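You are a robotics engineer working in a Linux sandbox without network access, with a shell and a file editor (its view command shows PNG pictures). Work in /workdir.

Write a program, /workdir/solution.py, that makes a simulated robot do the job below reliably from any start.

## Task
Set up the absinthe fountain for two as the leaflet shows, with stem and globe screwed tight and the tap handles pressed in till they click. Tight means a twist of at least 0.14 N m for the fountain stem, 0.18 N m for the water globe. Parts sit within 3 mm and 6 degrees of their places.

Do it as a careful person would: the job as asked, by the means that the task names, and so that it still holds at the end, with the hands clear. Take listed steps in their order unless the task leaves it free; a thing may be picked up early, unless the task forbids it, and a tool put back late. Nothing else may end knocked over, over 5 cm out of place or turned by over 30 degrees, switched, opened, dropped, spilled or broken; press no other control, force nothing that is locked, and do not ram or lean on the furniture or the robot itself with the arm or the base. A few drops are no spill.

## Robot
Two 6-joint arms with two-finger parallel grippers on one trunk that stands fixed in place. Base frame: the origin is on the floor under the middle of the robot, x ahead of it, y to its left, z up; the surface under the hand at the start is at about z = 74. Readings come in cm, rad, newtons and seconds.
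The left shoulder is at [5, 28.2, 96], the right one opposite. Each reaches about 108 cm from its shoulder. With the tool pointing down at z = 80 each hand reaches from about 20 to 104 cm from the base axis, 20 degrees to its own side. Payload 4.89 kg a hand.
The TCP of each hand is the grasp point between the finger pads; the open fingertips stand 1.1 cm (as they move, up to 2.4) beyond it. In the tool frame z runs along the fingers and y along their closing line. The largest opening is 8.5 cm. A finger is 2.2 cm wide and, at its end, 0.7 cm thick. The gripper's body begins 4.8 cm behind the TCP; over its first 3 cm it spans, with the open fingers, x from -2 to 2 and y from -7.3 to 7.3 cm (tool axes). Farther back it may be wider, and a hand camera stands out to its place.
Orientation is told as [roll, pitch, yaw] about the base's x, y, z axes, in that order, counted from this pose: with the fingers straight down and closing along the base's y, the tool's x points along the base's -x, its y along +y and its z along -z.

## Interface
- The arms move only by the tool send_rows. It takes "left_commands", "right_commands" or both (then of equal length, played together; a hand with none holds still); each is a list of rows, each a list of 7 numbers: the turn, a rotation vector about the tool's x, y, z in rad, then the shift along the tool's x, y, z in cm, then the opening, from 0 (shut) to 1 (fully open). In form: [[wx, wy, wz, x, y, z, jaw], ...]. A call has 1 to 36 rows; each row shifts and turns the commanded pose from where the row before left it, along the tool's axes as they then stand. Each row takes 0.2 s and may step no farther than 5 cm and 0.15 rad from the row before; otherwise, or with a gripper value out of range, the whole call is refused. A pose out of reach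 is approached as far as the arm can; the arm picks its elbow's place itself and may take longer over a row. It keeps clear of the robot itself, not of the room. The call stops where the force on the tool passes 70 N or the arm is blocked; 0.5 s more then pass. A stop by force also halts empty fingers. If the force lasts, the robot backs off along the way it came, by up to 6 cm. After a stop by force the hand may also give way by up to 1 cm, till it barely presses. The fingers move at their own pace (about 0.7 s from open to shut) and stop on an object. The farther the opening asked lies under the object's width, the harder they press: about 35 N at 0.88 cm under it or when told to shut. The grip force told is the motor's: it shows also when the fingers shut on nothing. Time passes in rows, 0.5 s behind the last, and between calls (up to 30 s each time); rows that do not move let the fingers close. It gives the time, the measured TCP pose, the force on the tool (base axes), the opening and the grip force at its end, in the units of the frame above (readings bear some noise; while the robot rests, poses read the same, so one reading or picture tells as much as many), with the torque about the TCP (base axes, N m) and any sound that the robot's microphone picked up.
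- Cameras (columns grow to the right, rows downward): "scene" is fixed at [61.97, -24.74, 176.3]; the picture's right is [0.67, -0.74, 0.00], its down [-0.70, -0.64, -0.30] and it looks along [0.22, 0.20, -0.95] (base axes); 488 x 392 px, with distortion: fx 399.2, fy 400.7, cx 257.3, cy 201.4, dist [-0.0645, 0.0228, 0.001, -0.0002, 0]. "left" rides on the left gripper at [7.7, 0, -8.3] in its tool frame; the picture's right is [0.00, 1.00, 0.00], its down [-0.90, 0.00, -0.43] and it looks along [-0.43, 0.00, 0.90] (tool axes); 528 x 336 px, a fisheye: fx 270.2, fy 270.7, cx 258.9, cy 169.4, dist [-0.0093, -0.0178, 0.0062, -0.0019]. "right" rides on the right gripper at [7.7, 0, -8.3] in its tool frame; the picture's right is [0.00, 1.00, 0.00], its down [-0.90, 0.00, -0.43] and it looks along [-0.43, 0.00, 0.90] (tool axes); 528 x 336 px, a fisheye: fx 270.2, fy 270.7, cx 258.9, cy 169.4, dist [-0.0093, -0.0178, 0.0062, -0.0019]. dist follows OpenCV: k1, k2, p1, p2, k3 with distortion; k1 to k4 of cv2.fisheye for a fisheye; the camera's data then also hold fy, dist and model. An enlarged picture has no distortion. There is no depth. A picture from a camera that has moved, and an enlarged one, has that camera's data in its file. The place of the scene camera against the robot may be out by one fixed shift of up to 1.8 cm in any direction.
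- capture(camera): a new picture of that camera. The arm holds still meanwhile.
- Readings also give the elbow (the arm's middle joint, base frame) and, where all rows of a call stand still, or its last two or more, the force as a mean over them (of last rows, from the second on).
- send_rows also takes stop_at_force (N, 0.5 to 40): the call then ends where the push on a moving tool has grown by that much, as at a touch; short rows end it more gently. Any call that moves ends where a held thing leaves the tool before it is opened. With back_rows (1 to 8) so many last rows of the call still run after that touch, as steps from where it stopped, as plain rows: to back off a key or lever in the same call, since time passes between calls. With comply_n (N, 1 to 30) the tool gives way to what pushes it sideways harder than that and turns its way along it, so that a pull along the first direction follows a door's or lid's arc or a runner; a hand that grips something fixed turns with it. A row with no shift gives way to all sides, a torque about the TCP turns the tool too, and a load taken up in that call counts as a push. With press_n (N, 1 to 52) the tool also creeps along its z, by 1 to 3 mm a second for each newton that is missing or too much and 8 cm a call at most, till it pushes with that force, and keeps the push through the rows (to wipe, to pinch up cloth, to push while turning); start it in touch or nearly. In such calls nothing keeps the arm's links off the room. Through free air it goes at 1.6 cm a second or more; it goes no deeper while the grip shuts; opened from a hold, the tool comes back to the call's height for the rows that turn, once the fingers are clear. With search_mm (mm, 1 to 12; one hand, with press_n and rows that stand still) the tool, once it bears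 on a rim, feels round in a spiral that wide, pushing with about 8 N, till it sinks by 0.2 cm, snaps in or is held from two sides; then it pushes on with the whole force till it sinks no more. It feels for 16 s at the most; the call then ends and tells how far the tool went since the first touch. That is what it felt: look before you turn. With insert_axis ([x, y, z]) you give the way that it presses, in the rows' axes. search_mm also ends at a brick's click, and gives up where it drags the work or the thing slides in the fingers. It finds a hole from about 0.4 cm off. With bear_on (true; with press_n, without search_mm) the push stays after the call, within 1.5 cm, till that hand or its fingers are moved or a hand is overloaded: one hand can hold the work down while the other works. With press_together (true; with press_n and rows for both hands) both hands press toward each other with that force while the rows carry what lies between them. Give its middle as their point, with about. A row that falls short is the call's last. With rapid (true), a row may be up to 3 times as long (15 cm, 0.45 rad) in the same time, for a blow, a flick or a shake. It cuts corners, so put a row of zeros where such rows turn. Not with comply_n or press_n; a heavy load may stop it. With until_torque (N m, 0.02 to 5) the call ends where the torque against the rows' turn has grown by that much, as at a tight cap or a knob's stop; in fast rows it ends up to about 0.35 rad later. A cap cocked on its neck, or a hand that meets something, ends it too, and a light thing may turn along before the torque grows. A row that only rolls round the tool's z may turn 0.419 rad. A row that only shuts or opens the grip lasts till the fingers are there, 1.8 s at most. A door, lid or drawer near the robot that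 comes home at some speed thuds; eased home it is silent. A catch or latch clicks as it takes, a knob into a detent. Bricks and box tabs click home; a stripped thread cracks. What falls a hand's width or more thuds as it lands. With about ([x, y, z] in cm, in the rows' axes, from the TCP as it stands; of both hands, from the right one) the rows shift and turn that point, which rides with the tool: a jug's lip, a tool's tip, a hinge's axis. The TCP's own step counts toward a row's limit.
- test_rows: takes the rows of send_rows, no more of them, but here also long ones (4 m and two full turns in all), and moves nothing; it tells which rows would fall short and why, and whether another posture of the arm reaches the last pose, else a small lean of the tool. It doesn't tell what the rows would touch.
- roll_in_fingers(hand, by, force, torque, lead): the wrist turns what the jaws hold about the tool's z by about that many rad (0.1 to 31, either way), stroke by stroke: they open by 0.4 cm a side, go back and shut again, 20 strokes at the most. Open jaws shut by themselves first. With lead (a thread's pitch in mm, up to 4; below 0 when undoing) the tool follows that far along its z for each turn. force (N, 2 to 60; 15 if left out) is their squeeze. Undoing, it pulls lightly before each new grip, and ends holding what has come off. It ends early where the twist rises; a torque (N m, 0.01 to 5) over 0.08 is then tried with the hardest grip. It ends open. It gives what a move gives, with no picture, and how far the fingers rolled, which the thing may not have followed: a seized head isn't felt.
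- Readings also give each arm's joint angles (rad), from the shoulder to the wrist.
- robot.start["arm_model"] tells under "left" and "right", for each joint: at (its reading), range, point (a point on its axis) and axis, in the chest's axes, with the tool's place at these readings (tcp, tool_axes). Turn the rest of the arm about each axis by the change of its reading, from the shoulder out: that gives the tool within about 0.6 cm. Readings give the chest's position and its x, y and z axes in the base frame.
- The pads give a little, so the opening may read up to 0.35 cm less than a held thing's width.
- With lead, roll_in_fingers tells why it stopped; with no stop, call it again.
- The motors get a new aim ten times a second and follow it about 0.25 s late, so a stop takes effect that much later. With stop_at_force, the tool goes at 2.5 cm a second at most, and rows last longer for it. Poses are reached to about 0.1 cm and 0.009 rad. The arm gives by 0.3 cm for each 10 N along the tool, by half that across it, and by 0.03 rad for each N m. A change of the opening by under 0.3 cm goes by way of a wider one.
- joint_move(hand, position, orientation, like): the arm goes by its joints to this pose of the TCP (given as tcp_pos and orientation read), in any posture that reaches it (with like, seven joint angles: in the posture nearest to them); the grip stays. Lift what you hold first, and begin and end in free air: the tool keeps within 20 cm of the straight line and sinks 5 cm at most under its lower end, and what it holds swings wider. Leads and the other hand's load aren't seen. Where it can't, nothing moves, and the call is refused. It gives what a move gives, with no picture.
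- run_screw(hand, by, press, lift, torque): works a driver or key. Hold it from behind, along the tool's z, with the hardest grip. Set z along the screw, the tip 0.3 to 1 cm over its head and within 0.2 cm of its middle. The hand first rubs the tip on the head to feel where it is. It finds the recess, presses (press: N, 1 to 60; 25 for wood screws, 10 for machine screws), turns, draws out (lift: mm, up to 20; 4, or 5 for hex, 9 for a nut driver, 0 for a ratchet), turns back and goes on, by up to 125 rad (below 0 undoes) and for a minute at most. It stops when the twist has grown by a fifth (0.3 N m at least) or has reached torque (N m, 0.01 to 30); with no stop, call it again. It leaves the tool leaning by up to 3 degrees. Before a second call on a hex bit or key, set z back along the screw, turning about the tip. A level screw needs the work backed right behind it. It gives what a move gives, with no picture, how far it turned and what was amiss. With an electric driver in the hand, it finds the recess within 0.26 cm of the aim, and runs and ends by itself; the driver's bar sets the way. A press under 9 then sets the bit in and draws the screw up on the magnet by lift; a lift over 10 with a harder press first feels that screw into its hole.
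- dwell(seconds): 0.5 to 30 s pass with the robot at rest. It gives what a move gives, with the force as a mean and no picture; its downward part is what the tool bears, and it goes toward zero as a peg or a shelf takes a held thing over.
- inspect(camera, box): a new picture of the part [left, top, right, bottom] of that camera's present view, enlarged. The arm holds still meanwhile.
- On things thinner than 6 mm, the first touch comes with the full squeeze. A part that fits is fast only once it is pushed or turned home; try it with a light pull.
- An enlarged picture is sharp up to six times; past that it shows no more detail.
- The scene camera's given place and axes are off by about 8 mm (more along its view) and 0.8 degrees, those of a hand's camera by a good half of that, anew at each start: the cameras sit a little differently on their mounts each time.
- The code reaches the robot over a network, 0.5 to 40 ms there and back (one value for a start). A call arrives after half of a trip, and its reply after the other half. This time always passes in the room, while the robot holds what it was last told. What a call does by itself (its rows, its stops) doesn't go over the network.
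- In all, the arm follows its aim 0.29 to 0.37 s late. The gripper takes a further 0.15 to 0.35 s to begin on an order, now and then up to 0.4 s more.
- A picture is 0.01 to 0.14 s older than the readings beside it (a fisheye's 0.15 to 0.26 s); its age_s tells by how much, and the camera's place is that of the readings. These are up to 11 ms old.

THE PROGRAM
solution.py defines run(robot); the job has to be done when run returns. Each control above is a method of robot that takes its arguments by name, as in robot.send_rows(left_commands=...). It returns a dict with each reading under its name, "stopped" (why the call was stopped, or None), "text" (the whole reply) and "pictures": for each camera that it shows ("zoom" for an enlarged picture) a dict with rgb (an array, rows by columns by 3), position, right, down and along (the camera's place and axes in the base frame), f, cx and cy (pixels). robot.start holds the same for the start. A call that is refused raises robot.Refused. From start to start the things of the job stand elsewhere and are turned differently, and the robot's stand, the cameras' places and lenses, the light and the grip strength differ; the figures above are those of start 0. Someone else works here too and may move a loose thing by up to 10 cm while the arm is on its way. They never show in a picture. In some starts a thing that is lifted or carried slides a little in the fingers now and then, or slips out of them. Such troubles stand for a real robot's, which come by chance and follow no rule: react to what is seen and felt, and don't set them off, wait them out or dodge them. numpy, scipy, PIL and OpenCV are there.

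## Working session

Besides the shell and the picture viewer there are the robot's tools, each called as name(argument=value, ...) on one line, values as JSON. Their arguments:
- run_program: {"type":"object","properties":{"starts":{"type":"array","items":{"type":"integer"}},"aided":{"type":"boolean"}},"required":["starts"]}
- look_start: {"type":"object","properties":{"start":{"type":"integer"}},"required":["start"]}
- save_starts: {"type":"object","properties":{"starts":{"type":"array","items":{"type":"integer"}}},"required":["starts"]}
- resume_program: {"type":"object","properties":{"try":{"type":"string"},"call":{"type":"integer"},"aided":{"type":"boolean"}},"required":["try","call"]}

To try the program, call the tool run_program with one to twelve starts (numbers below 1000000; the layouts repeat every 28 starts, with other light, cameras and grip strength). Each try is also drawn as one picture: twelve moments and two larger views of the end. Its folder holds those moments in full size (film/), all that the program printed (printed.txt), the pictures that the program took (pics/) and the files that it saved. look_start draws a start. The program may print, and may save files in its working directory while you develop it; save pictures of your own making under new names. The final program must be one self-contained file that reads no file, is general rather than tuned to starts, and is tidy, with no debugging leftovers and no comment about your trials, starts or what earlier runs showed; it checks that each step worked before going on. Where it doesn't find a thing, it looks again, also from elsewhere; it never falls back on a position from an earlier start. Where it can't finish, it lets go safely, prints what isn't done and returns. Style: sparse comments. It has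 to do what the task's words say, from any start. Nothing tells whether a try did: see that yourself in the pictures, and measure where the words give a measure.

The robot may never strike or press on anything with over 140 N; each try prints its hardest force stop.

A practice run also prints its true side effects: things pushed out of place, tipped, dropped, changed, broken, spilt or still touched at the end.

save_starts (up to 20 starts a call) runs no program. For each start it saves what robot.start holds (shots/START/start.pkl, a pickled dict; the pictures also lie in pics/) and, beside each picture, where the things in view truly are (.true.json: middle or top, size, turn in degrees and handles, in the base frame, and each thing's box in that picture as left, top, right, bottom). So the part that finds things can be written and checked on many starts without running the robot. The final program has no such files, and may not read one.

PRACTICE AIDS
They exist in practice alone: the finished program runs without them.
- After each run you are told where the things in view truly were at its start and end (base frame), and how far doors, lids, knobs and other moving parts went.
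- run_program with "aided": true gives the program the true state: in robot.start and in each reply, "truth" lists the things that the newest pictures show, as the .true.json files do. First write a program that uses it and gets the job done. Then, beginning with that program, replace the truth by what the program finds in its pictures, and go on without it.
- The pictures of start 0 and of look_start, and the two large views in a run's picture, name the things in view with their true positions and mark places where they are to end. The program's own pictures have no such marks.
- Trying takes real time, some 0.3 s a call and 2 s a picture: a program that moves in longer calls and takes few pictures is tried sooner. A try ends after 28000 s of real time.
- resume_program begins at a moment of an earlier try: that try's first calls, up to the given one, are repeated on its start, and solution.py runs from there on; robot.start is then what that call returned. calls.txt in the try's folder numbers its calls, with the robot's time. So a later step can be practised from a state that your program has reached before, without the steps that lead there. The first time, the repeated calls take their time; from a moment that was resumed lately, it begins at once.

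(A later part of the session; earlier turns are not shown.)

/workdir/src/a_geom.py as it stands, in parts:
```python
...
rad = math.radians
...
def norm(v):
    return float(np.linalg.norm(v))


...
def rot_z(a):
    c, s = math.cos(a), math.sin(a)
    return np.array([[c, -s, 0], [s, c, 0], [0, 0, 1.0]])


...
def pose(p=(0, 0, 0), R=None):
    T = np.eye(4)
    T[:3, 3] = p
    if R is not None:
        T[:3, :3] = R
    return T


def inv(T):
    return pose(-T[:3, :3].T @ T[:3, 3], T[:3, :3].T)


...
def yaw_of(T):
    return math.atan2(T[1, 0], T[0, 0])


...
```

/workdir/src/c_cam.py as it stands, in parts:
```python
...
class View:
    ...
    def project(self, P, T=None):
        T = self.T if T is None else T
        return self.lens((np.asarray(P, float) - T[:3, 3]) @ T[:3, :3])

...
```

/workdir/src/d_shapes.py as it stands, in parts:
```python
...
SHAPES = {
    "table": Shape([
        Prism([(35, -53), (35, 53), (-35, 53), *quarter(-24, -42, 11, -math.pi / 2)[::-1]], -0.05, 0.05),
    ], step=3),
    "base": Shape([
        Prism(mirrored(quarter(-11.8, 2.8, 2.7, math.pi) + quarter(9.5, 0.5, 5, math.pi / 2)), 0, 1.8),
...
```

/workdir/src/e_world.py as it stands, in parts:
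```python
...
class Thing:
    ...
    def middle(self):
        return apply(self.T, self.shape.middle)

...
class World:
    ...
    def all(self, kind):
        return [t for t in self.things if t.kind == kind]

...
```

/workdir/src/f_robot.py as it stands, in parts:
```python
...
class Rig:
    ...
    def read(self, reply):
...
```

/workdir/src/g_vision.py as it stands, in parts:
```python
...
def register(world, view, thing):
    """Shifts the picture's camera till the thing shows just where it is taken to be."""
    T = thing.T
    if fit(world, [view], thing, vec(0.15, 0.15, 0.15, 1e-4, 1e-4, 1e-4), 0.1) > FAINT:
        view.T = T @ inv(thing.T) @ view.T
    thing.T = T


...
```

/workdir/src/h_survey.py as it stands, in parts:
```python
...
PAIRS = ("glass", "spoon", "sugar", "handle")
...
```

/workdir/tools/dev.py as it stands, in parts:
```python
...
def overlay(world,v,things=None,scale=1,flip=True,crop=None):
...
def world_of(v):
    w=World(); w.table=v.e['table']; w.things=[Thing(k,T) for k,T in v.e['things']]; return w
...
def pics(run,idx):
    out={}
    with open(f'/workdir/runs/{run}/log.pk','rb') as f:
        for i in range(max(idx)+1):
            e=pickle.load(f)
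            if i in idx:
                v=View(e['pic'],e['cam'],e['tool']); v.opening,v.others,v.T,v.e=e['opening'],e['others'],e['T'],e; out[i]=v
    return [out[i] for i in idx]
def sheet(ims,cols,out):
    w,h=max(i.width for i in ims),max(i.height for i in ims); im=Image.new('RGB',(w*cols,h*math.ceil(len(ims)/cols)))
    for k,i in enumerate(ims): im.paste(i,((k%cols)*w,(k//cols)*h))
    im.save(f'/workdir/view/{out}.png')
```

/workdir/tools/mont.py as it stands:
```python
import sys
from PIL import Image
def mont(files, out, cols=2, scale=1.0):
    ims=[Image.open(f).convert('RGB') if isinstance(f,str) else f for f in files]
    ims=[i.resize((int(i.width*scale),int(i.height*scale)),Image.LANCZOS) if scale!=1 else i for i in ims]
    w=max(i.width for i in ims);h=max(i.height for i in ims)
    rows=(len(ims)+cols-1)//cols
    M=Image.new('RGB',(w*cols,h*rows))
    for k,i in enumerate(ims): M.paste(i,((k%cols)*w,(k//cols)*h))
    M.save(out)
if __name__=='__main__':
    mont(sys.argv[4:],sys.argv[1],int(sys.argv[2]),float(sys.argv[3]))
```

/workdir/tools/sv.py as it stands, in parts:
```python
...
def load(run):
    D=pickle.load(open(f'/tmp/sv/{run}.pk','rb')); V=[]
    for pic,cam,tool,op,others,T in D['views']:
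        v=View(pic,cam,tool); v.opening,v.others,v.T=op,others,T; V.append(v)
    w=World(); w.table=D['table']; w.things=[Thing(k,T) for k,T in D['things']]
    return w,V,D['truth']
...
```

```bash
cd /workdir; nproc; cat src/b_kin.py; cat src/f_robot.py
```

```text
2


# ---------------------------------------------------------------- the arm's kinematics and bulk

UPPER_ARM, FOREARM, WRIST, TOOL = 42.5, 39.22, 10.0, 24.21
SHOULDER_SIDE, WRIST_SIDE = 13.8, 13.4
JOINT_RANGE = np.array([[-2.9, 2.9], [-1.6, 1.9], [0.14, 2.8], [-1.1, 4.7], [0.3, 2.85], [-3.02, 3.02]])
FULL_OPENING = 8.5


def side_of(hand):
    return 1 if hand == "left" else -1


def other(hand):
    return "right" if hand == "left" else "left"


def arm_foot(hand):
    return vec(6, 42 * side_of(hand), 96)


def arm_plane(bearing):
    u = np.stack([np.cos(bearing), np.sin(bearing), 0 * bearing], 1)
    return u, np.cross(UP, u)


def joints_for(hand, T):
    """Joint angles (n, 6) for tool poses, in the posture the robot starts in; nan where out of reach."""
    T = np.asarray(T).reshape(-1, 4, 4)
    s = side_of(hand)
    x, z = T[:, :3, 0], T[:, :3, 2]
    d = T[:, :3, 3] - TOOL * z - arm_foot(hand)
    with np.errstate(invalid="ignore", divide="ignore"):
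        bearing = np.arctan2(d[:, 1], d[:, 0]) + s * np.arcsin(WRIST_SIDE / np.hypot(d[:, 0], d[:, 1]))
        u, n = arm_plane(bearing)
        a5 = unit(np.cross(z, n))
        r, h = ((d - WRIST * a5) * u).sum(1), d[:, 2] - WRIST * a5[:, 2]
        q3 = np.arccos((r * r + h * h - UPPER_ARM ** 2 - FOREARM ** 2) / (2 * UPPER_ARM * FOREARM))
        q2 = np.arctan2(r, h) - np.arctan2(FOREARM * np.sin(q3), UPPER_ARM + FOREARM * np.cos(q3))
        q4 = wrap(q2 + q3 - np.arctan2(-a5[:, 2], (a5 * u).sum(1)) - 1.8) + 1.8
        q5 = math.pi / 2 + s * np.arcsin(np.clip((z * n).sum(1), -1, 1))
        q6 = s * np.arctan2((np.cross(a5, x) * z).sum(1), -(a5 * x).sum(1))
    return np.stack([-s * bearing, q2, q3, q4, q5, q6], 1)


def joint_room(q):
    """How far joint angles are from their nearest limit; negative if out of range."""
    return np.nan_to_num(np.minimum(q - JOINT_RANGE[:, 0], JOINT_RANGE[:, 1] - q), nan=-1).min(-1)


def arm_at(hand, q):
    """Tool poses (n, 4, 4) and the centres of the balls that fill the arm (n, m, 3)."""
    s, foot = side_of(hand), arm_foot(hand)
    u, n = arm_plane(-s * q[:, 0])
    sin, cos = (lambda a: np.sin(a)[:, None]), (lambda a: np.cos(a)[:, None])
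    elbow = foot + UPPER_ARM * (sin(q[:, 1]) * u + cos(q[:, 1]) * UP)
    w1 = elbow + FOREARM * (sin(q[:, 1] + q[:, 2]) * u + cos(q[:, 1] + q[:, 2]) * UP)
    t = q[:, 1] + q[:, 2] - q[:, 3]
    a5 = cos(t) * u - sin(t) * UP
    z = sin(q[:, 4]) * np.cross(n, a5) - s * cos(q[:, 4]) * n
    x = -cos(q[:, 5]) * a5 + s * sin(q[:, 5]) * np.cross(z, a5)
    w2 = w1 - s * WRIST_SIDE * n
    w3 = w2 + WRIST * a5
    T = np.tile(np.eye(4), (len(q), 1, 1))
    T[:, :3] = np.stack([x, np.cross(z, x), z, w3 + TOOL * z], 2)
    inward = -s * n
    balls = [w1 + (elbow - w1) * k / 8 for k in range(8)]
    balls += [w1 - 2 * inward, w1 + 6.5 * inward, w2, w2 - 2.5 * a5, w2 + 5 * a5, w3, w3 - 2.5 * z, w3 + 4.5 * z]
    balls += [elbow + k * inward for k in (0, 7, 14.5)]
    balls += [elbow + (foot - elbow) * k / 7 + SHOULDER_SIDE * inward for k in range(1, 6)]
    return T, np.stack(balls, 1)


ARM_RADII = np.array([4.5] * 6 + [5, 5.8] + [4.6] * 8 + [6.4] * 3 + [5.8] * 5)


def fingertip(opening):
    """How far the fingertips stand beyond the TCP."""
    return 2.43 - 5.715 + math.sqrt(5.715 ** 2 - (opening / 2 - 0.55) ** 2)


@functools.cache
def gripper_balls(opening):
    """Rows of x, y, z, radius in the tool frame; the first PAD_BALLS are the pads and their backs."""
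    a, tip = opening / 2, fingertip(opening)
    pad = [(x, a + 0.33, tip - 0.33 - z, 0.33) for x in (-0.77, 0, 0.77) for z in (0, 1, 2, 3.1)]
    pad += [(x, a + 0.75, tip - z, 0.65) for x in (-0.3, 0.3) for z in (1.25, 2.4, 3.5)]
    inner, outer = vec(a + 0.7, tip - 4.5), vec(a + 2.6, tip - 5.1)
    knuckle = vec(5.8 + 0.2 * a, -6.5 - 0.45 * a)
    links = [inner, (inner + outer) / 2, outer, (outer + knuckle) / 2, knuckle, 0.6 * inner + 0.4 * vec(1.3, -8)]
    links = [(x, y, z, 0.85) for y, z in links for x in (-1, 1)] + [(0, 1.8, -7.6, 2), (0, 3.6, -9, 2)]
    body = [(0, 0, -6.7, 1.85), (2.7, 0, -10.7, 1.2), (7.9, 0, -10.2, 2), (5.2, 0, -11.5, 1.1), (0, 0, -12.3, 3.9),
            (0, 0, -16, 4), (-4.7, 0, -9.6, 2), (-4.7, 0, -11.3, 2)]
    mirror = [1, -1, 1, 1]
    return np.vstack([pad, np.multiply(pad, mirror), links, np.multiply(links, mirror), body])


PAD_BALLS = 36


def gripper_parts(T, opening):
    """The gripper's balls at a tool pose, in groups whose hulls cover it."""
    balls = gripper_balls(opening)
    balls = np.c_[apply(T, balls[:, :3]), balls[:, 3] + np.where(np.arange(len(balls)) < PAD_BALLS, 0.12, 0.35)]
    return [*np.split(balls[:PAD_BALLS], 2), *balls[PAD_BALLS:, None]]


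# ---------------------------------------------------------------- moving and looking

def eased(length, top, gain):
    """Fractions of a way, with steps that grow and shrink by gain and stay under top."""
    n = 1
    while True:
        steps = np.minimum(np.minimum(np.arange(1, n + 1), np.arange(n, 0, -1)) * gain, top)
        if steps.sum() >= length:
            return np.cumsum(steps) / steps.sum()
        n += 1


class Rig:
    """latched: whether the last sound of a catch was that of taking, not of coming loose."""

    def __init__(self, robot, world):
        self.robot, self.world, self.arms, self.latched = robot, world, world.arms, False
        self.read(robot.start)

    def listen(self, reply):
        for sound in re.findall(r"\b(snap|click|pop)", " ".join(re.findall("heard.*", reply.get("text") or ""))):
            self.latched = sound != "pop"
        return reply

    def read(self, reply):
        self.listen(reply)
        for hand, arm in self.arms.items():
            arm.T, arm.width = tool_pose(reply, hand), reply[hand + "_gripper_width"]
            arm.force = vec(*reply.get(hand + "_mean force", reply[hand + "_ft_force"]))
            arm.torque = vec(*reply[hand + "_ft_torque"])
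            if arm.load is not None:
                arm.load.T = arm.T @ arm.grip
            if arm.aim is None or norm((arm.aim - arm.T)[:3, 3]) > 1.5 or angle_between(arm.aim, arm.T) > 0.08:
                arm.aim = arm.T

    def check_loads(self):
        for arm in self.arms.values():
            if arm.load is not None and arm.width < arm.opening + 0.13:
                thing, arm.load = arm.load, None
                raise Lost(thing, "slipped out of the fingers")

    def follow(self, ways, still=2, **options):
        """Sends the hands through their lists of poses; returns why it stopped early, if it did."""
        rows, count = {}, max(map(len, ways.values())) + still
        for hand, poses in ways.items():
            arm = self.arms[hand]
            steps = [inv(a) @ b for a, b in zip([arm.aim, *poses], poses)]
            steps += [np.eye(4)] * (count - len(steps))
            jaw = min(1.0, arm.opening / FULL_OPENING)
            rows[hand] = [[*rotvec(D[:3, :3]).tolist(), *D[:3, 3].tolist(), jaw] for D in steps]
        for first in range(0, count, 36):
            reply = self.robot.send_rows(**{h + "_commands": r[first:first + 36] for h, r in rows.items()}, **options)
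            for hand, poses in ways.items():
                if reply["stopped"]:
                    self.arms[hand].aim = None
                elif poses:
                    self.arms[hand].aim = poses[min(first + 35, len(poses) - 1)]
            self.read(reply)
            self.check_loads()
            if reply["stopped"]:
                break
        return reply["stopped"]

    def line(self, hand, goal, speed=2.0, still=2, **options):
        A = self.arms[hand].aim
        d, w = goal[:3, 3] - A[:3, 3], rotvec(A[:3, :3].T @ goal[:3, :3])
        poses = [pose(A[:3, 3] + s * d, A[:3, :3] @ rot(s * w)) for s in eased(max(norm(d), 32 * norm(w)), speed, 0.7)]
        return self.follow({hand: poses}, still, **options)

    def shift(self, hand, d, speed=2.0, **options):
        return self.line(hand, shifted(self.arms[hand].aim, d), speed, **options)

    def travel(self, hand, goal):
        if not any(self.reach(hand, goal, self.world.but(seed=seed)) for seed in range(4)):
            raise Trouble(f"there is no free way for the {hand} arm")

    def reach(self, hand, goal, world):
        """Takes the hand to a pose, if there is a free way in that world."""
        arm = self.arms[hand]
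        path = world.route(hand, arm.T, goal, arm.gape(), arm.carried())
        if path is None:
            return False
        path[0] = joints_for(hand, arm.aim)[0]
        poses = []
        for a, b in zip(path, path[1:]):
            T = arm_at(hand, np.linspace(a, b, 17))[0]
            turn = Rotation.from_matrix(T[1:, :3, :3] @ T[:-1, :3, :3].transpose(0, 2, 1)).magnitude()
            length = 16 * max(np.linalg.norm(np.diff(T[:, :3, 3], axis=0), axis=1).max(), 32 * turn.max())
            poses += list(arm_at(hand, a + np.outer(eased(length, 4.4, 1.5 if arm.load is None else 1.0), b - a))[0])
        stopped = self.follow({hand: poses}, still=3)
        if stopped:
            raise Trouble(f"the {hand} arm was stopped on its way: {stopped}")
        arm.aim = pose(arm.T[:3, 3], arm.aim[:3, :3])
        return True

    def settle(self, hand, point, goal, within=0.06, tries=4):
        """Shifts the hand till a point of the tool frame is at the goal, sideways."""
        arm = self.arms[hand]
        for _ in range(tries):
            miss = goal - apply(arm.T, point)
            if norm(miss[:2]) < within and abs(miss[2]) < 2.5 * within:
                break
            self.follow({hand: [shifted(arm.aim, 0.85 * miss)]})

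    def jaws(self, hand, opening):
        self.arms[hand].opening = opening
        self.follow({hand: []}, still=1)

    def view(self, camera, picture):
        view = View(picture, camera)
        if camera != "scene":
            arm = self.arms[camera]
            view.tool, view.T, view.opening = arm.T, arm.T @ arm.mount, arm.width
        view.others = [part for arm in self.arms.values() if arm.hand != camera for part in arm.parts()]
        return view

    def capture(self, camera):
        return self.view(camera, self.listen(self.robot.capture(camera=camera))["pictures"][camera])

    def zoom(self, hand, points):
        """A picture of the points from where the hand is, enlarged as far as they allow."""
        lens = self.view(hand, self.robot.start["pictures"][hand])
        uv = np.clip(lens.project(points), 0, lens.size)
        half = max(0.56 * np.ptp(uv, axis=0).max() + 8, 37)
        if half > 150:
            return self.capture(hand)
        centre = np.clip((uv.min(0) + uv.max(0)) / 2, half, lens.size - half)
        box = np.r_[centre - half, centre + half].round().astype(int).tolist()
        return self.view(hand, self.listen(self.robot.inspect(camera=hand, box=box))["pictures"]["zoom"])
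```

```bash
cd /workdir; export OMP_NUM_THREADS=1; cat > /tmp/lay.py <<'E'
exec(open('/workdir/tools/dev.py').read())
W=pickle.load(open('/workdir/tools/worlds.pk','rb'))
for n in range(20):
    tb,th=W[n]; d={}
    for k,T in th: d.setdefault(k,[]).append(T)
    b=d['base'][0]; r=inv(tb)@b
    print(n,'table',tb[:2,3].round(),round(math.degrees(yaw_of(tb))),'base',b[:2,3].round(),round(math.degrees(yaw_of(b))),'rel',r[:2,3].round(),round(math.degrees(yaw_of(r))),{k:len(v) for k,v in d.items() if len(v)!=(2 if k in PAIRS else 1)},'globe',d['globe'][0][:2,3].round() if 'globe' in d else None)
E
timeout 100 python /tmp/lay.py; cat tools/pl1.py | head -30; cat src/g_vision.py
```

```text
0 table [91.  6.] -1 base [83. -2.] -90 rel [-8. -8.] -89 {} globe [91. 23.]
1 table [90. 16.] -1 base [88. 12.] 99 rel [-2. -4.] 100 {} globe [88. 46.]
2 table [96. 16.] -1 base [88.  8.] -90 rel [-8. -8.] -89 {} globe [106.  30.]
3 table [91.  7.] -1 base [85. -4.] -85 rel [ -6. -11.] -84 {} globe [95. 19.]
4 table [ 91. -16.] -90 base [83. -8.] 180 rel [-8. -8.] -90 {} globe [105. -30.]
5 table [91. 16.] 0 base [84.  6.] -97 rel [ -7. -10.] -97 {} globe [93. 30.]
6 table [97. 12.] 0 base [95.  4.] 76 rel [-2. -8.] 76 {} globe [93. 42.]
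7 table [91.  5.] 0 base [83. -2.] -90 rel [-8. -7.] -90 {} globe [92. 34.]
8 table [ 81. -16.] -90 base [ 71. -10.] -179 rel [ -6. -10.] -89 {} globe [106.  -8.]
9 table [95. 16.] -1 base [95. 11.] -84 rel [-0. -5.] -83 {} globe [101.  35.]
10 table [91.  6.] -1 base [83. -2.] -90 rel [-8. -8.] -89 {} globe [100.  30.]
11 table [89. 11.] -47 base [78. 11.] -135 rel [-7. -8.] -88 {} globe [106.  20.]
12 table [92. 11.] 0 base [84.  0.] -90 rel [ -8. -11.] -90 {} globe [92. 39.]
13 table [91. 11.] 0 base [88.  6.] 84 rel [-4. -5.] 84 {} globe [76. 37.]
14 table [ 81. -17.] -91 base [75. -8.] -180 rel [-9. -6.] -89 {} globe [ 99. -24.]
15 table [91.  5.] 0 base [83. -2.] -90 rel [-8. -7.] -90 {} globe [91. 27.]
16 table [96. 11.] -1 base [90.  8.] 90 rel [-6. -3.] 91 {} globe [102.  39.]
17 table [91. 11.] -1 base [83.  3.] -90 rel [-8. -8.] -89 {} globe [96. 28.]
18 table [92.  6.] 0 base [87. -3.] -92 rel [-5. -9.] -92 {} globe [90. 33.]
19 table [92.  6.] 0 base [82. -0.] -86 rel [-10.  -6.] -86 {} globe [86. 33.]
exec(open('/workdir/tools/dev.py').read())
from truth import things
def truth_world(s):
    st=pickle.load(open(f'/workdir/shots/{s}/start.pkl','rb'))
    class R: start=st
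    w=World(); rig=Rig(R,w); V=[rig.view(c,st['pictures'][c]) for c in ('left','right','scene')]
    w.table=find_table(V)
    try:
        L=loadpk(f'010_start{s}' if s else '009_start0'); w.table=find_table(L[:7])
    except Exception: L=None
    for u in things(s):
        k=KIND[u['name']]; sh=SHAPES[k]; R_=rot_z(rad(u['yaw']))
        if k=='leaflet': continue
        if u['tilt']>20: R_=rot([0,rad(u['tilt']),0])
        w.things.append(Thing(k,pose(np.array(u['centre'])-R_@sh.middle,R_)))
    if L: keep,w.things=w.things,[]; w.things=keep+[find(w,L[:6],'leaflet',2,[(0,74)],2,yaws=yaw_of(w.table)+np.radians(np.arange(-125,-54,5)))[0][1]]
    else: w.things.append(Thing('leaflet',w.table@pose((11,-24,0),rot_z(rad(-88)))))
    for h,a in w.arms.items(): a.T=a.aim=home(h)
    return w
if __name__=='__main__':
  for s in map(int,sys.argv[1:]):
    w=truth_world(s); B=w.one('base').T; line=f'{s} y{math.degrees(yaw_of(B)):.0f}:'
    z=HUB_Z+STEM_Z; g=z+BAR_Z; b=g+GLOBE_Z-BASKET_DEPTH; t0=time.process_time()
    steps=[('stem',(0,0,HUB_Z),0),('bar',(0,0,z),0),('handle',(6.5,0,g-PIN),0),('handle',(-6.5,0,g-PIN),0),('globe',(0,0,g),0),('basket',(0,0,b),0),('lid',(0,0,b+BASKET_Z-LID_PLUG),0)]
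    steps+=[(k,(x,y,zz),a) for k,y,zz,a in (('glass',0,COASTER_Z,0),('spoon',-2.65,COASTER_Z+GLASS_Z,-math.pi/2),('sugar',0,COASTER_Z+GLASS_Z+.2,0)) for x in (9.7,-9.7)]
    for k,p,a in steps:
        goal=B@pose(p,rot_z(a)); c=[t for t in w.all(k) if not t.placed]
        if not c: line+=f' {k[:3]}?'; w.things.append(Thing(k,goal)); w.things[-1].placed=True; continue
        t=min(c,key=lambda t:norm(t.middle()-goal[:3,3])); line+=f' {k[:3]}:'
        for _ in range(2):


# ---------------------------------------------------------------- finding things and measuring their poses

def find_table(views):
    origin, side = vec(-30, -120), 240
    grid = np.dstack([*(np.indices((side, side)) + origin[:, None, None]), np.full((side, side), TABLE_Z)])
    blue, seen = np.zeros((2, side, side))
    for view in views:
        at, shows = view.pixels(view.project(grid))
        shows &= (grid - view.T[:3, 3]) @ view.T[:3, 2] > 5
        seen += shows
        blue += shows & view.layer(table_blue).ravel()[at]
    votes = np.where(blue > 0.3 * seen, 1, -0.3 * (seen > 0)).astype(np.float32)
    best = -np.inf, None
    for yaw in np.radians(np.arange(-130, 50)):
        R, c = rot_z(yaw)[:2, :2], vec(side, side) / 2
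        M = np.c_[R[::-1, ::-1], c - R[::-1, ::-1] @ c]
        upright = cv2.warpAffine(votes, M, (side, side), flags=cv2.INTER_LINEAR | cv2.WARP_INVERSE_MAP)
        score = cv2.GaussianBlur(cv2.blur(upright, tuple(int(n) + 1 for n in TABLE_SIZE[::-1])), (0, 0), 1)
        if score.max() > best[0]:
            p = R @ (np.unravel_index(score.argmax(), score.shape) - c) + c + origin
            best = score.max(), pose((*p, TABLE_Z), rot_z(yaw))
    return best[1] if best[0] > 0.35 else None


def resting(shape, tilt=(0, 0, 0), z=TABLE_Z):
    """The shape tilted and set down at height z, with its middle over the origin."""
    R = rot(tilt)
    return pose((*-(R @ shape.middle)[:2], z - (shape.skin @ R[2]).min()), R)


def sketch(shape, key):
    if key not in shape.sketches:
        azimuth, rise = key % 24 * math.pi / 12, (key // 24 - 5.5) * math.pi / 12
        P, D = shape.edges(shape.middle + 45 * (math.cos(rise) * heading(azimuth) + math.sin(rise) * UP))
        P, D = (P, D) if len(P) else (shape.middle[None], UP[None])
        pick = np.linspace(0, len(P) - 1, 56).astype(int)
        shape.sketches[key] = np.stack([P[pick], P[pick] + 0.1 * D[pick]]).reshape(-1, 3).astype(np.float32)
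    return shape.sketches[key]


def edge_score(views, shape, R, p, slop):
    """How well the pictures' edges agree with the shape at each of many poses."""
    total, count = np.zeros(len(p)), np.full(len(p), 30.0)
    for view in views:
        eye = np.einsum("nji,nj->ni", R, view.T[:3, 3] - p) - shape.middle
        rise = np.clip(np.arcsin(unit(eye)[:, 2]) * 12 / math.pi + 6, 0, 11).astype(int)
        keys, which = np.unique(np.round(np.arctan2(eye[:, 1], eye[:, 0]) * 12 / math.pi).astype(int) % 24 + 24 * rise,
                                return_inverse=True)
        sketches = np.array([sketch(shape, k) for k in keys])
        maps = view.layer(edge_maps, int(np.clip(round(slop * view.scale(p.mean(0))), 1, 12)))
        for k in range(0, len(p), 1500):
            part, C = slice(k, k + 1500), view.T[:3, :3]
            Q = sketches[which[part]] @ (R[part].transpose(0, 2, 1) @ C) + ((p[part] - view.T[:3, 3]) @ C)[:, None]
            uv, ahead = np.split(view.lens(Q), 2, 1)
            at, shows = view.pixels(uv)
            across = np.round(np.arctan2((uv - ahead)[..., 0], (ahead - uv)[..., 1]) * 8 / math.pi).astype(int) % 8
            total[part] += (maps[at, across] * shows).sum(1)
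            count[part] += shows.sum(1)
    return total / count / 70


def covered(views, P, slop):
    """Whether hardly any picture shows bare table through the points."""
    through, seen = np.zeros((2, len(P)), int)
    for view in views:
        at, shows = view.pixels(view.project(P))
        through += shows & view.layer(bare_table, 1 + int(slop * view.scale(P.mean(0))))[at]
        seen += shows
    return through <= 0.15 * seen


def well_seen(world, views, P):
    """Whether some picture shows the points steeply enough and with the table behind them."""
    seen = np.zeros(len(P), bool)
    for view in views:
        eye = view.T[:3, 3]
        behind = eye + (P - eye) * (eye[2] - TABLE_Z) / np.maximum(eye[2] - P[:, 2:], 0.1)
        seen |= view.pixels(view.project(P))[1] & (world.from_rim(behind) > 1.5) & (unit(eye - P)[:, 2] > 0.55)
    return seen


def candidates(world, views, kind, rest, cells, step, count, yaws=None):
    """The likeliest poses of a shape that rests over one of the cells, with their scores."""
    shape = SHAPES[kind]
    skin = apply(rest, shape.skin)
    upright = abs(rest[2, 2]) > 0.999
    reach = np.hypot(skin[:, 0], skin[:, 1]).max()
    if yaws is None:
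        span = 2 * math.pi / (max(shape.turns, 1) if upright else 1)
        yaws = [0.0] if upright and not shape.turns else np.arange(0, span, min(1.2 * step / reach, 0.4))
    outer = skin[spread(skin, 12)]
    probes, slop = (apply(rest, shape.core), 0.8 + step / 2) if shape.core else (outer, 0.4 * step)
    anchors = cells + UP * min(apply(rest, shape.middle)[2], skin[:, 2].min() + 2.5)
    cells = cells[covered(views, anchors, 1.5 if shape.core else step) & well_seen(world, views, anchors)]
    turns = np.array([rot_z(a) for a in yaws])
    cell, turn = (a.ravel() for a in np.indices((len(cells), len(yaws))))
    misses = np.zeros(len(cell))
    for k, point in enumerate(probes):
        if len(cell):
            misses = misses + ~covered(views, cells[cell] + (turns @ point)[turn], slop)
            keep = misses <= 0.15 * k + 0.5
            cell, turn, misses = cell[keep], turn[keep], misses[keep]
    for point in [*outer, apply(rest, shape.middle)]:
        if len(cell):
            P = cells[cell] + (turns @ point)[turn]
            keep = world.distance(P, np.full(len(P), 0.1), floor=False) > -0.1 - step / 2
            keep &= world.from_rim(P) > (-0.4 if world.one("base") else -3)
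            cell, turn = cell[keep], turn[keep]
    if not len(cell):
        return []
    p, R = cells[cell], turns[turn]
    origin, R = p + R @ rest[:3, 3], R @ rest[:3, :3]
    score = edge_score(views, shape, R, origin, 0.6 * step)
    found = []
    while len(found) < count and score.max() > 0.1:
        k = score.argmax()
        found.append((score[k], pose(origin[k], R[k])))
        alike = np.einsum("nij,ij->n", R, R[k]) > (1 if shape.turns < 2 and len(yaws) > 1 else -9)
        score[(np.linalg.norm(p - p[k], axis=1) < 0.4 * reach + 2 * step) & alike] = 0
    return found


def spread(P, count):
    """The numbers of some points that lie far apart."""
    chosen, far = [], np.linalg.norm(P - P.mean(0), axis=1)
    for _ in range(count):
        chosen.append(far.argmax())
        gap = np.linalg.norm(P - P[chosen[-1]], axis=1)
        far = np.minimum(far, gap) if len(chosen) > 1 else gap
    return chosen


def table_cells(world, step, centre=None, reach=0.0):
    """A grid over the part of the table that is not behind the leaflet."""
    P = apply(world.table, np.mgrid[-35:35:step, -53:53:step, 0:1].reshape(3, -1).T) * [1, 1, 0]
    keep = world.from_rim(P) > 0.5
    if centre is not None:
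        keep &= np.linalg.norm(P[:, :2] - centre[:2], axis=1) < reach
    for leaflet in world.all("leaflet"):
        Q = apply(inv(leaflet.T), P)
        keep &= (Q[:, 1] < -0.5) | (np.abs(Q[:, 0]) > 22 + 0.15 * Q[:, 1])
    return P[keep]


def outline(world, view, thing):
    """The thing's edge points that this picture shows, in the thing's frame."""
    eye = view.T[:3, 3]
    step = max(0.5 * thing.shape.step, 3 / view.scale(thing.middle()))
    P, D = thing.shape.edges(apply(inv(thing.T), eye), step)
    W = apply(thing.T, P)
    shows = view.pixels(view.project(W), np.linalg.norm(W - eye, axis=1))[1] & ((W - eye) @ view.T[:3, 2] > 1)
    P, D, W = P[shows], D[shows], W[shows]
    way = unit(eye - thing.middle())
    for blocker in world.things:
        ahead = (blocker.middle() - thing.middle()) @ way
        aside = norm(blocker.middle() - thing.middle() - max(ahead, 0) * way)
        if blocker is not thing and aside < blocker.shape.radius + thing.shape.radius and len(W):
            ways = np.arange(max(0.25, ahead - blocker.shape.radius - thing.shape.radius),
                             ahead + blocker.shape.radius + thing.shape.radius, 0.25 + 0.03 * blocker.shape.radius)
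            probes = (W[:, None] + unit(eye - W)[:, None] * ways[:, None]).reshape(-1, 3)
            shows = (blocker.distance(probes, 0.05).reshape(len(W), -1) > 0).all(1)
            P, D, W = P[shows], D[shows], W[shows]
    return P, D


def match_edges(view, P, D, width):
    """For edge points: the way to the picture's edge in cm, how sure that is, and its gradient by the point."""
    Q = (P - view.T[:3, 3]) @ view.T[:3, :3]
    uv = view.lens(Q)
    J = np.stack([view.lens(Q + 0.01 * e) - uv for e in np.eye(3)], -1) / 0.01
    t = np.einsum("nij,nj->ni", J, D @ view.T[:3, :3])
    scale = view.scale(P.mean(0))
    facing = np.linalg.norm(t, axis=1) > 0.15 * scale
    t = unit(t + 1e-9)
    n = t[:, ::-1] * [1, -1]
    sigma = max(width * scale, 1.0)
    blur = 0.8 * 2 ** int(np.clip(math.log2(sigma / 2.2), 0, 3))
    half = math.ceil(2.5 * sigma / blur) + 2
    offsets, sides = np.arange(-half, half + 1) * blur, vec(-2, 0, 2) * blur
    at = uv[:, None, None] + t[:, None, None] * sides[:, None, None] + n[:, None, None] * offsets[:, None]
    at = at.reshape(len(P), -1, 2).astype(np.float32)
    L = cv2.remap(view.layer(smooth, blur), at, None, cv2.INTER_LINEAR, borderMode=cv2.BORDER_REPLICATE)
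    L = L.reshape(len(P), 3, -1, 3) / LEVELS
    across = np.linalg.norm((L[:, :, 2:] - L[:, :, :-2]).mean(1), axis=-1) / 3.46
    lengthwise = np.linalg.norm(L[:, 2, 1:-1] - L[:, 0, 1:-1], axis=-1) / 6.93
    a, b, c = across[:, :-2], across[:, 1:-1], across[:, 2:]
    d = offsets[2:-2] + blur * 0.5 * (a - c) / np.minimum(a - 2 * b + c, -1e-6)
    clear = np.maximum(b - 1.5 * lengthwise[:, 1:-1] - 0.006, 0) * ((b >= a) & (b >= c))
    clear = clear / (clear + 0.025)
    k = np.arange(len(P)), (clear * np.exp(-0.5 * np.minimum((d / sigma) ** 2, 50))).argmax(1)
    sure = clear[k] * facing * view.pixels(uv, np.linalg.norm(Q, axis=1))[1]
    return np.where(sure > 0, d[k], 0) / scale, sure, np.einsum("ni,nij->nj", n, J) / scale, Q, sigma / scale


def narrowing(widest, finest=0.035):
    return [*np.geomspace(widest, finest, 2 + int(2.2 * math.log(widest / finest))), finest]


def edge_terms(view, thing, edges, width):
    """Weighted misses of a thing's edges, with their gradients by the camera's and the thing's small moves."""
    P = apply(thing.T, edges[0])
    miss, sure, g, Q, width = match_edges(view, P, edges[1] @ thing.T[:3, :3].T, width)
    noise = math.hypot(0.6 * width, 0.0015 * norm(thing.middle() - view.T[:3, 3]))
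    weight = np.sqrt(sure / (1 + (miss / (1.2 * width)) ** 2) * min(1, 30 / len(P)))[:, None] / noise
    support = (sure * np.exp(-0.5 * (miss / (1.5 * width)) ** 2)).sum()
    return weight[:, 0] * miss, -weight * np.c_[g, np.cross(Q, g)], weight * (g @ view.T[:3, :3].T), P, support


def fit(world, views, thing, freedom, widest, frame=None):
    """Moves the thing onto its edges. freedom: how far it may shift and turn along and about the frame's axes.
    Returns the share of its edges that the pictures bear out."""
    frame = pose(thing.middle()) if frame is None else frame
    start, x, share = thing.T, np.zeros(6), 0.0
    for k, width in enumerate(narrowing(widest)):
        if k in (0, 3):
            seen = [(view, edges) for view in views for edges in [outline(world, view, thing)] if len(edges[0]) > 5]
        A = np.diag(1 / np.square(freedom))
        b, support, count = -A @ x, 0.0, 10
        for view, edges in seen:
            miss, _, g, P, borne = edge_terms(view, thing, edges, width)
            J = np.c_[g @ frame[:3, :3], np.cross(P - frame[:3, 3], g) @ frame[:3, :3]]
            A, b, support, count = A + J.T @ J, b + J.T @ miss, support + borne, count + len(P)
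        x, share = x + np.linalg.solve(A, b), support / count
        thing.T = frame @ pose(x[:3], rot(x[3:])) @ inv(frame) @ start
    return share


def measure(world, views, thing, freedom, frame=None, widest=0.3, swings=()):
    """Like fit, but where the match is poor it also starts from poses round the expected one.
    swings: turns about the frame's y to start from as well."""
    frame = pose(thing.middle()) if frame is None else frame
    strides = np.where(freedom > [0.25] * 3 + [0.1] * 3, [2 * widest] * 3 + [0.2] * 3, 0)
    if thing.shape.turns == 0 and tilt_of(inv(frame) @ thing.T) < 0.2:
        strides[5] = 0
    axes = np.diag(strides)[strides > 0]
    diagonals = [a + sign * b for a, b in itertools.combinations(axes[:2], 2) for sign in (1, -1)]
    swings = np.outer(swings, np.eye(6)[4])
    start, best = thing.T, (0.0, 0.0, thing.T)
    for x in [np.zeros(6), *[sign * x for x in [*axes, *diagonals, *swings] for sign in (1, -1)]]:
        thing.T = frame @ pose(x[:3], rot(x[3:])) @ inv(frame) @ start
        share = fit(world, views, thing, freedom, widest, frame)
        if share > FAINT and share - 0.07 * x.any() > best[0]:
            best = share - 0.07 * x.any(), share, thing.T
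        if share > PLAIN:
            break
    thing.T = best[2]
    return best[1]


def register(world, view, thing):
    """Shifts the picture's camera till the thing shows just where it is taken to be."""
    T = thing.T
    if fit(world, [view], thing, vec(0.15, 0.15, 0.15, 1e-4, 1e-4, 1e-4), 0.1) > FAINT:
        view.T = T @ inv(thing.T) @ view.T
    thing.T = T


FAINT, CLEAR, PLAIN = 0.23, 0.31, 0.5
FLAT, LYING = vec(3, 3, 0.02, 0.002, 0.002, 0.5), vec(3, 3, 0.1, 0.03, 0.03, 0.5)
LEANING = vec(1, 1, 1, 0.4, 0.4, 0.4)


def leaning(world, views, guess):
    """The best match near a guess among poses of any tilt and height, with its score."""
    rng, shape, count = np.random.default_rng(0), guess.shape, 6000
    R, middle = guess.T[None, :3, :3], guess.middle()[None]
    outer, floors = shape.skin[spread(shape.skin, 14)] - shape.middle, [t for t in world.things if t.kind in FLOORS]
    for reach in (1.0, 0.5, 0.25):
        k = rng.integers(len(R), size=count)
        R = Rotation.from_rotvec(rng.normal(0, 2.2 * reach ** 1.5 / shape.radius, (count, 3))).as_matrix() @ R[k]
        middle = middle[k] + rng.normal(0, 0.6 * reach, (count, 3))
        P = (middle[:, None] + outer @ R.transpose(0, 2, 1)).reshape(-1, 3)
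        depth = -world.but(floor=TABLE_Z).distance(P, np.zeros(len(P)), floors).reshape(count, -1).min(1)
        sunk = depth > 0.3 * reach
        score = edge_score(views, shape, R, middle - R @ shape.middle, 0.4 * reach) - sunk
        best = np.argsort(-score)[:60]
        R, middle = R[best], middle[best]
    things = [Thing(guess.kind, pose(middle[k] - R[k] @ shape.middle, R[k])) for k in range(0, 12, 3)]
    scores = [0.65 * fit(world, views, thing, LEANING, 0.25) + 0.35 * score.max() - 0.05 for thing in things]
    return max(scores), things[np.argmax(scores)]


def calibrate(world, views, things, widest):
    """Fits the hand cameras' mounts, the scene camera's pose and the things' places to each other."""
    cameras = sorted({view.camera for view in views})
    spans = [vec(1.5, 1.5, 1.5, 0.02, 0.02, 0.02) if c == "scene" else vec(0.6, 0.6, 0.8, 0.012, 0.012, 0.012)
             for c in cameras]
    freedom = np.concatenate(spans + [FLAT] * len(things))
    x, starts = np.zeros(len(freedom)), [thing.T for thing in things]
    for k, view in enumerate(next(v for v in views if v.camera == c) for c in cameras):
        D = inv(view.told) @ view.T if view.tool is None else inv(MOUNT) @ world.arms[view.camera].mount
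        x[6 * k:6 * k + 6] = *D[:3, 3], *rotvec(D[:3, :3])
    for k, width in enumerate(np.repeat(narrowing(widest), 2)):
        if k in (0, 6):
            seen = [(view, j, edges) for view in views for j, thing in enumerate(things)
                    for edges in [outline(world, view, thing)] if len(edges[0]) > 5]
        A = np.diag(1 / freedom ** 2)
        b = -A @ x
        for view, j, edges in seen:
            miss, by_camera, g, P, _ = edge_terms(view, things[j], edges, width)
            J = np.c_[by_camera, g, np.cross(P - things[j].T[:3, 3], g)]
            columns = np.r_[6 * cameras.index(view.camera) + np.arange(6), 6 * (len(cameras) + j) + np.arange(6)]
            A[np.ix_(columns, columns)] += J.T @ J
            b[columns] += J.T @ miss
        x = x + np.linalg.solve(A, b)
        moves = [pose(part[:3], rot(part[3:])) for part in x.reshape(-1, 6)]
        for view in views:
            D = moves[cameras.index(view.camera)]
            if view.tool is None:
                view.T = view.told @ D
            else:
                world.arms[view.camera].mount = MOUNT @ D
                view.T = view.tool @ MOUNT @ D
        for thing, T, D in zip(things, starts, moves[len(cameras):]):
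            thing.T = pose(T[:3, 3] + D[:3, 3], D[:3, :3] @ T[:3, :3])
```

```bash
cd /workdir; export OMP_NUM_THREADS=1; cat tools/ex5.py; grep -n "handle" runs/017_start8/dbg.txt | cut -c1-190 | head -50; cat /tmp/pk.py
```

```text
import pickle, time, json, traceback, os
def f2(a,n=2): return np.round(np.array(a,float),n).tolist()
TAG=['']; NPIC=[0]; VERB=[1]
KIND={'fountain base':'base','fountain stem':'stem','tap crossbar':'bar','tap handle':'handle','water globe':'globe','ice basket':'basket','fountain lid':'lid','absinthe glass':'glass','slotted spoon':'spoon','sugar cube':'sugar','peg board':'board','drying block':'drying block','spoon rest':'spoon rest','leaflet':'leaflet'}
DBG=open('dbg.txt','w',buffering=1); SPY=[]
def dbg(*a): print(f'[{SPY[0].n} {SPY[0].t:.0f}s]',*a,file=DBG)
T00=time.time()
class Spy:
    def __init__(s,robot): s.robot=robot; s.start=robot.start; s.truth=robot.start.get('truth',[]); s.n=0; s.t=0; s.Refused=robot.Refused; SPY[:]=[s]
    def __getattr__(s,name):
        f=getattr(s.robot,name)
        def call(**kw):
            r=f(**kw); s.n+=1; s.t=r.get('time',s.t)
            if 'truth' in r and name in('capture','inspect'): s.truth=r['truth']
            if name not in('capture','inspect'):
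                hands=[h for h in HANDS if h+'_commands' in kw] or [kw.get('hand','left')]; h=hands[0]
                opts={k:(f2(v) if isinstance(v,list) else v) for k,v in kw.items() if 'commands' not in k}
                extra=[l for l in r['text'].split('\n') if l and not l.startswith(('left','right','time','chest','truth','- ','Truth'))]
                dbg('  .',h[0],len(kw.get(h+'_commands',[])),opts or '',f2(r[h+'_tcp_pos']),'F',f2(r.get(h+'_mean force',r[h+'_ft_force']),1),'T',f2(r[h+'_ft_torque']),'w',r[h+'_gripper_width'],r[h+'_gripper_force'],r['stopped'] or '',' '.join(extra)[:260])
            return r
        return call
_view=Rig.view
def _logview(rig,camera,picture):
    v=_view(rig,camera,picture)
    if picture is not rig.robot.start['pictures'][camera]:
        pic={k:x for k,x in picture.items()}
        with open('log.pk','ab') as f:
            pickle.dump(dict(tag=TAG[0],cam=camera,pic=pic,tool=v.tool,opening=v.opening,others=v.others,truth=rig.robot.truth,T=v.T,call=rig.robot.n,
                table=rig.world.table,things=[(t.kind,t.T) for t in rig.world.things]),f)
        v.index=NPIC[0]; NPIC[0]+=1
    return v
Rig.view=_logview
def terr(t):
    c=[u for u in SPY[0].truth if KIND.get(u['name'])==t.kind]
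    if not c: return ''
    u=min(c,key=lambda u:norm(u['centre']-t.middle()))
    dy=math.degrees(wrap(yaw_of(t.T)-rad(u['yaw']),2*math.pi/t.shape.turns)) if t.shape.turns else 0
    return f"err {f2(t.middle()-u['centre'])} yaw {dy:.0f} tilt {math.degrees(tilt_of(t.T)):.1f}/{u['tilt']}"
_fit=fit
def fit(world,views,thing,freedom,widest,frame=None):
    T=thing.T; m=thing.middle(); s=_fit(world,views,thing,freedom,widest,frame)
    if len(views)<4: dbg('fit',thing.kind,[v.index for v in views],f'share {s:.2f} moved',f2(thing.middle()-m),f'{math.degrees(norm(rotvec((inv(T)@thing.T)[:3,:3]))):.1f}deg',terr(thing))
    return s
def traced(name,owner=None):
    f=globals()[name] if owner is None else getattr(owner,name)
    def g(*a,**k):
        P=[x for x in a if isinstance(x,Plan)]
        if P and name=='take':
            p=P[0]; G=inv(p.grip); dbg('PLAN',p.thing.kind,p.hand,f'pitch {math.degrees(math.acos(-G[2,2])):.0f}','flip' if G[2,0]>1e-3 else '','hold',f'rough{p.hold.width:.1f}' if p.hold.rough else (HOLDS[p.thing.kind]+FALLEN_HOLDS.get(p.thing.kind,[])).index(p.hold),p.final,'at',f2(p.thing.middle(),1),f'wall {time.time()-T00:.0f} cpu {time.process_time():.0f}')
        else: dbg('>',name)
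        TAG[0]=name
        r=f(*a,**k)
        if name in('bed','watch','screw','free_arc'): dbg('<',name,r if isinstance(r,bool) else f2(r,3))
        if name=='tighten': dbg('< twists',f2(a[4]))
        if name=='doubt': dbg('< DOUBT',a[1].kind,f2(a[1].middle(),1),terr(a[1]))
        if name=='check': dbg('< CHECK',a[1].kind,'seen',r,'done',a[1].done,'miss',f2(a[1].miss()[0]),f2(np.degrees(a[1].miss()[1]),1))
        if name=='survey':
            for t in a[0].world.things: dbg('   found',t.kind,f2(t.middle(),1),terr(t))
            dbg('   missing',a[0].world.missing)
        return r
    if owner is None: globals()[name]=g
    else: setattr(owner,name,g)
for _n in ('take','put','set_down','screw','press','watch','let_go','survey','bed','tighten','free_arc','put_aside','best_turn','search','check_base','measure_load'): traced(_n)
for _n in ('check','look_again','mend','review','doubt'): traced(_n,Job)
_advance=Job.advance; BAD=collections.Counter(); LIMIT=[5,2600]
def advance(job,whim):
    place=job.undone()[0]
    if job.rig.robot.t>LIMIT[1]:
        dbg('TIME CAP'); print('time cap; undone',[p.kind for p in job.undone()]); job.places=[p for p in job.places if p.done]; return
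    if BAD[place]>=LIMIT[0]:
        gone=[place]
        for p in job.places:
            if p.on in gone and not p.done and not (p.on.thing is not None and p.on.thing.placed): gone.append(p)
        print('dropped',[p.kind for p in gone]); dbg('DROPPED',[p.kind for p in gone])
        for p in gone:
            if p.thing is not None and p.thing.placed: p.done=True
            else: job.places.remove(p)
        job.world.missing.clear()
        return
    try: _advance(job,whim)
    except (Trouble,job.rig.robot.Refused) as e:
        BAD[place]+=1; dbg('TROUBLE',place.kind,e)
        if isinstance(e,Missing): BAD[place]=99; raise Trouble(str(e))
        raise
    except Exception as e:
        BAD[place]+=1; dbg('BUG',traceback.format_exc()); raise Trouble(f'BUG {e!r}')
Job.advance=advance
_run=run
def run(robot): _run(Spy(robot))
_search=search
def search(rig,kind,last):
    t=_search(rig,kind,last); dbg('< FOUND',kind,f2(t.middle(),1),terr(t)); return t
32:[33 55s]    found handle [85.0, 13.6, 75.9] err [-0.06, 0.05, -0.01] yaw 0 tilt 0.0/0
33:[33 55s]    found handle [94.4, 12.3, 75.9] err [0.07, 0.04, -0.0] yaw -1 tilt 0.0/0
320:[217 501s] PLAN handle left pitch 22  hold 0 True at [85.0, 13.6, 75.9] wall 743 cpu 91
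322:[219 507s] fit handle [60] share 0.64 moved [0.01, -0.1, -0.0] 0.3deg err [-0.04, -0.04, -0.01] yaw 0 tilt 0.0/0
336:[227 524s] fit handle [61, 62] share 0.47 moved [0.1, 0.03, 0.03] 2.7deg err [0.1, 0.06, 0.01] yaw -0 tilt 2.7/0
337:[227 524s] fit handle [61, 62] share 0.18 moved [0.33, 0.03, 0.21] 2.3deg err [-0.23, 0.05, -0.04] yaw -1 tilt 2.3/0
338:[227 524s] fit handle [61, 62] share 0.30 moved [-0.46, -0.02, -0.08] 5.6deg err [0.1, 0.02, 0.13] yaw -0 tilt 5.5/0
339:[227 524s] fit handle [61, 62] share 0.23 moved [0.03, 0.01, 0.39] 2.7deg err [0.25, 0.04, -0.18] yaw -1 tilt 2.5/0
340:[227 524s] fit handle [61, 62] share 0.27 moved [0.18, -0.01, -0.23] 3.8deg err [-0.05, 0.02, 0.3] yaw -1 tilt 3.6/0
341:[227 524s] fit handle [61, 62] share 0.48 moved [0.34, 0.04, 0.0] 8.6deg err [0.1, 0.06, 0.01] yaw -0 tilt 2.9/0
342:[227 524s] fit handle [61, 62] share 0.47 moved [-0.14, 0.03, 0.01] 13.7deg err [0.09, 0.06, 0.02] yaw -0 tilt 2.3/0
343:[227 524s] fit handle [61, 62] share 0.13 moved [-0.14, 0.06, -0.13] 1.2deg err [-0.48, 0.08, -0.92] yaw -0 tilt 0.9/0
344:[227 524s] fit handle [61, 62] share 0.21 moved [-0.23, 0.06, 0.66] 5.2deg err [0.1, 0.09, 1.43] yaw -0 tilt 5.3/0
345:[227 524s] fit handle [61, 62] share 0.46 moved [0.81, 0.01, -0.27] 1.2deg err [0.02, 0.03, 0.05] yaw -0 tilt 1.2/0
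346:[227 524s] fit handle [61, 62] share 0.41 moved [-0.62, 0.03, 0.32] 2.5deg err [0.16, 0.06, -0.03] yaw 0 tilt 2.5/0
352:[230 528s] fit handle [63, 64] share 0.47 moved [-0.02, 0.01, -0.01] 1.1deg err [0.03, 0.06, -0.02] yaw 0 tilt 1.1/3
353:[230 528s] fit handle [63, 64] share 0.18 moved [-0.03, 0.01, 0.07] 2.4deg err [-0.52, 0.06, -0.19] yaw -0 tilt 2.4/3
354:[230 528s] fit handle [63, 64] share 0.32 moved [-0.48, -0.04, -0.19] 7.9deg err [0.12, 0.01, 0.05] yaw -1 tilt 7.9/3
355:[230 528s] fit handle [63, 64] share 0.35 moved [-0.14, -0.0, 0.43] 1.3deg err [0.16, 0.06, -0.13] yaw 0 tilt 1.3/3
356:[230 528s] fit handle [63, 64] share 0.33 moved [0.17, 0.01, -0.47] 1.6deg err [-0.03, 0.05, 0.07] yaw 0 tilt 1.5/3
357:[230 528s] fit handle [63, 64] share 0.45 moved [0.22, 0.01, -0.04] 10.3deg err [0.03, 0.06, -0.02] yaw 0 tilt 1.3/3
358:[230 528s] fit handle [63, 64] share 0.47 moved [-0.27, 0.0, -0.02] 12.0deg err [0.02, 0.05, -0.01] yaw 0 tilt 0.8/3
359:[230 528s] fit handle [63, 64] share 0.15 moved [0.16, 0.01, -0.3] 9.1deg err [-0.09, 0.07, -1.1] yaw -1 tilt 9.1/3
360:[230 528s] fit handle [63, 64] share 0.31 moved [-0.01, -0.04, 0.52] 1.0deg err [0.34, 0.0, 1.3] yaw -0 tilt 1.0/3
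361:[230 528s] fit handle [63, 64] share 0.41 moved [0.71, 0.01, -0.26] 0.5deg err [-0.04, 0.05, 0.03] yaw -0 tilt 0.4/3
362:[230 528s] fit handle [63, 64] share 0.36 moved [-0.7, 0.0, 0.21] 1.6deg err [0.14, 0.06, -0.1] yaw 0 tilt 1.5/3
389:[250 563s] fit handle [65, 66] share 0.50 moved [-0.02, 0.01, -0.08] 0.6deg err [-0.06, -0.04, 0.01] yaw 1 tilt 0.1/0
390:[250 563s] fit handle [65, 66] share 0.45 moved [-0.41, 0.01, -0.11] 1.3deg err [0.05, -0.03, -0.02] yaw 1 tilt 1.1/0
391:[250 563s] fit handle [65, 66] share 0.49 moved [0.41, 0.01, -0.06] 0.9deg err [-0.13, -0.04, 0.03] yaw 1 tilt 0.4/0
392:[250 563s] fit handle [65, 66] share 0.31 moved [0.55, 0.05, -0.28] 2.4deg err [0.51, 0.51, -0.19] yaw -1 tilt 1.1/0
393:[250 563s] fit handle [65, 66] share 0.26 moved [-0.35, -0.04, 0.28] 1.5deg err [-0.39, -0.59, 0.37] yaw 0 tilt 1.3/0
394:[250 563s] fit handle [65, 66] share 0.40 moved [-0.08, 0.02, -0.38] 1.1deg err [-0.12, -0.03, 0.22] yaw 1 tilt 0.6/0
395:[250 563s] fit handle [65, 66] share 0.49 moved [-0.02, 0.01, 0.41] 0.6deg err [-0.06, -0.04, 0.0] yaw 1 tilt 0.1/0
396:[250 563s] fit handle [65, 66] share 0.49 moved [-0.03, 0.02, -0.08] 10.3deg err [-0.07, -0.02, 0.02] yaw 2 tilt 0.5/0
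397:[250 563s] fit handle [65, 66] share 0.47 moved [-0.06, 0.0, -0.04] 12.0deg err [-0.1, -0.04, 0.05] yaw 1 tilt 0.4/0
398:[250 563s] fit handle [65, 66] share 0.32 moved [0.15, 0.06, -0.33] 2.5deg err [0.61, 0.52, -0.23] yaw -2 tilt 0.9/0
399:[250 563s] fit handle [65, 66] share 0.33 moved [-0.39, -0.06, 0.32] 0.9deg err [-0.93, -0.61, 0.42] yaw 0 tilt 0.8/0
400:[250 563s] fit handle [65, 66] share 0.18 moved [-0.25, -0.0, 0.11] 2.0deg err [0.21, -0.55, 0.2] yaw 1 tilt 2.0/0
401:[250 563s] fit handle [65, 66] share 0.25 moved [0.42, 0.04, -0.06] 1.5deg err [-0.12, 0.49, 0.03] yaw 0 tilt 1.5/0
402:[250 563s] < CHECK handle seen True done True miss [-0.0, -0.0, 0.0] [-0.0, 0.0, 0.1]
408:[257 574s] PLAN handle left pitch 30  hold 1 True at [94.4, 12.3, 75.9] wall 840 cpu 97
410:[259 581s] fit handle [71] share 0.49 moved [-0.09, -0.09, 0.0] 7.0deg err [-0.01, -0.05, -0.0] yaw -8 tilt 0.0/0
411:[259 581s] fit handle [71] share 0.44 moved [-0.62, -0.13, 0.0] 2.3deg err [0.06, -0.09, -0.0] yaw -3 tilt 0.0/0
412:[259 581s] fit handle [71] share 0.48 moved [0.5, -0.06, -0.0] 1.3deg err [-0.03, -0.02, -0.0] yaw 1 tilt 0.0/0
413:[259 581s] fit handle [71] share 0.46 moved [-0.1, -0.66, -0.0] 0.9deg err [-0.03, -0.02, -0.01] yaw 0 tilt 0.0/0
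414:[259 581s] fit handle [71] share 0.48 moved [-0.08, 0.5, 0.0] 6.3deg err [-0.01, -0.06, -0.0] yaw -7 tilt 0.0/0
415:[259 581s] fit handle [71] share 0.49 moved [-0.1, -0.05, 0.0] 6.5deg err [-0.03, -0.01, -0.0] yaw 4 tilt 0.0/0
416:[259 581s] fit handle [71] share 0.50 moved [-0.09, -0.09, 0.0] 4.1deg err [-0.02, -0.05, -0.0] yaw -8 tilt 0.0/0
417:[259 581s] fit handle [71] share 0.13 moved [0.11, 0.1, -0.0] 14.4deg err [0.78, 0.74, -0.01] yaw -15 tilt 0.0/0
418:[259 581s] fit handle [71] share 0.26 moved [0.44, 0.41, -0.0] 6.6deg err [-0.09, -0.15, -0.01] yaw 6 tilt 0.0/0
import re,sys,collections
R=collections.defaultdict(list)
for run in sys.argv[1:]:
    kind=None
    for l in open(f'/workdir/runs/{run}/dbg.txt'):
        m=re.search(r'PLAN (\w+)',l)
        if m: kind=m[1]
        if '> put\n' in l: R[kind].append(0)
        if '< bed' in l: R[kind][-1]+=1
for k,v in R.items(): print(k,v)
```

```bash
cd /workdir; export OMP_NUM_THREADS=1; cat > /tmp/hd.py <<'E'
exec(open('/workdir/tools/dev.py').read())
V=pics('017_start8',[60,71,72,73,74,75,65,66])
ims=[]
for v in V:
    w=world_of(v); H=[u for u in v.e['truth'] if u['name']=='tap handle']
    c=min(H,key=lambda u:norm(v.project(np.array([u['centre']]))[0]-v.size/2))
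    t=min(w.all('handle'),key=lambda t:norm(t.middle()-c['centre']))
    t.T=pose(np.array(c['centre'])-SHAPES['handle'].middle,rot_z(rad(c['yaw'])))
    register(w,v,t)
    ims.append(overlay(w,v,[],2,crop=t)); 
sheet(ims,4,'hd')
E
timeout 100 python /tmp/hd.py
```

```text
(no output)
```

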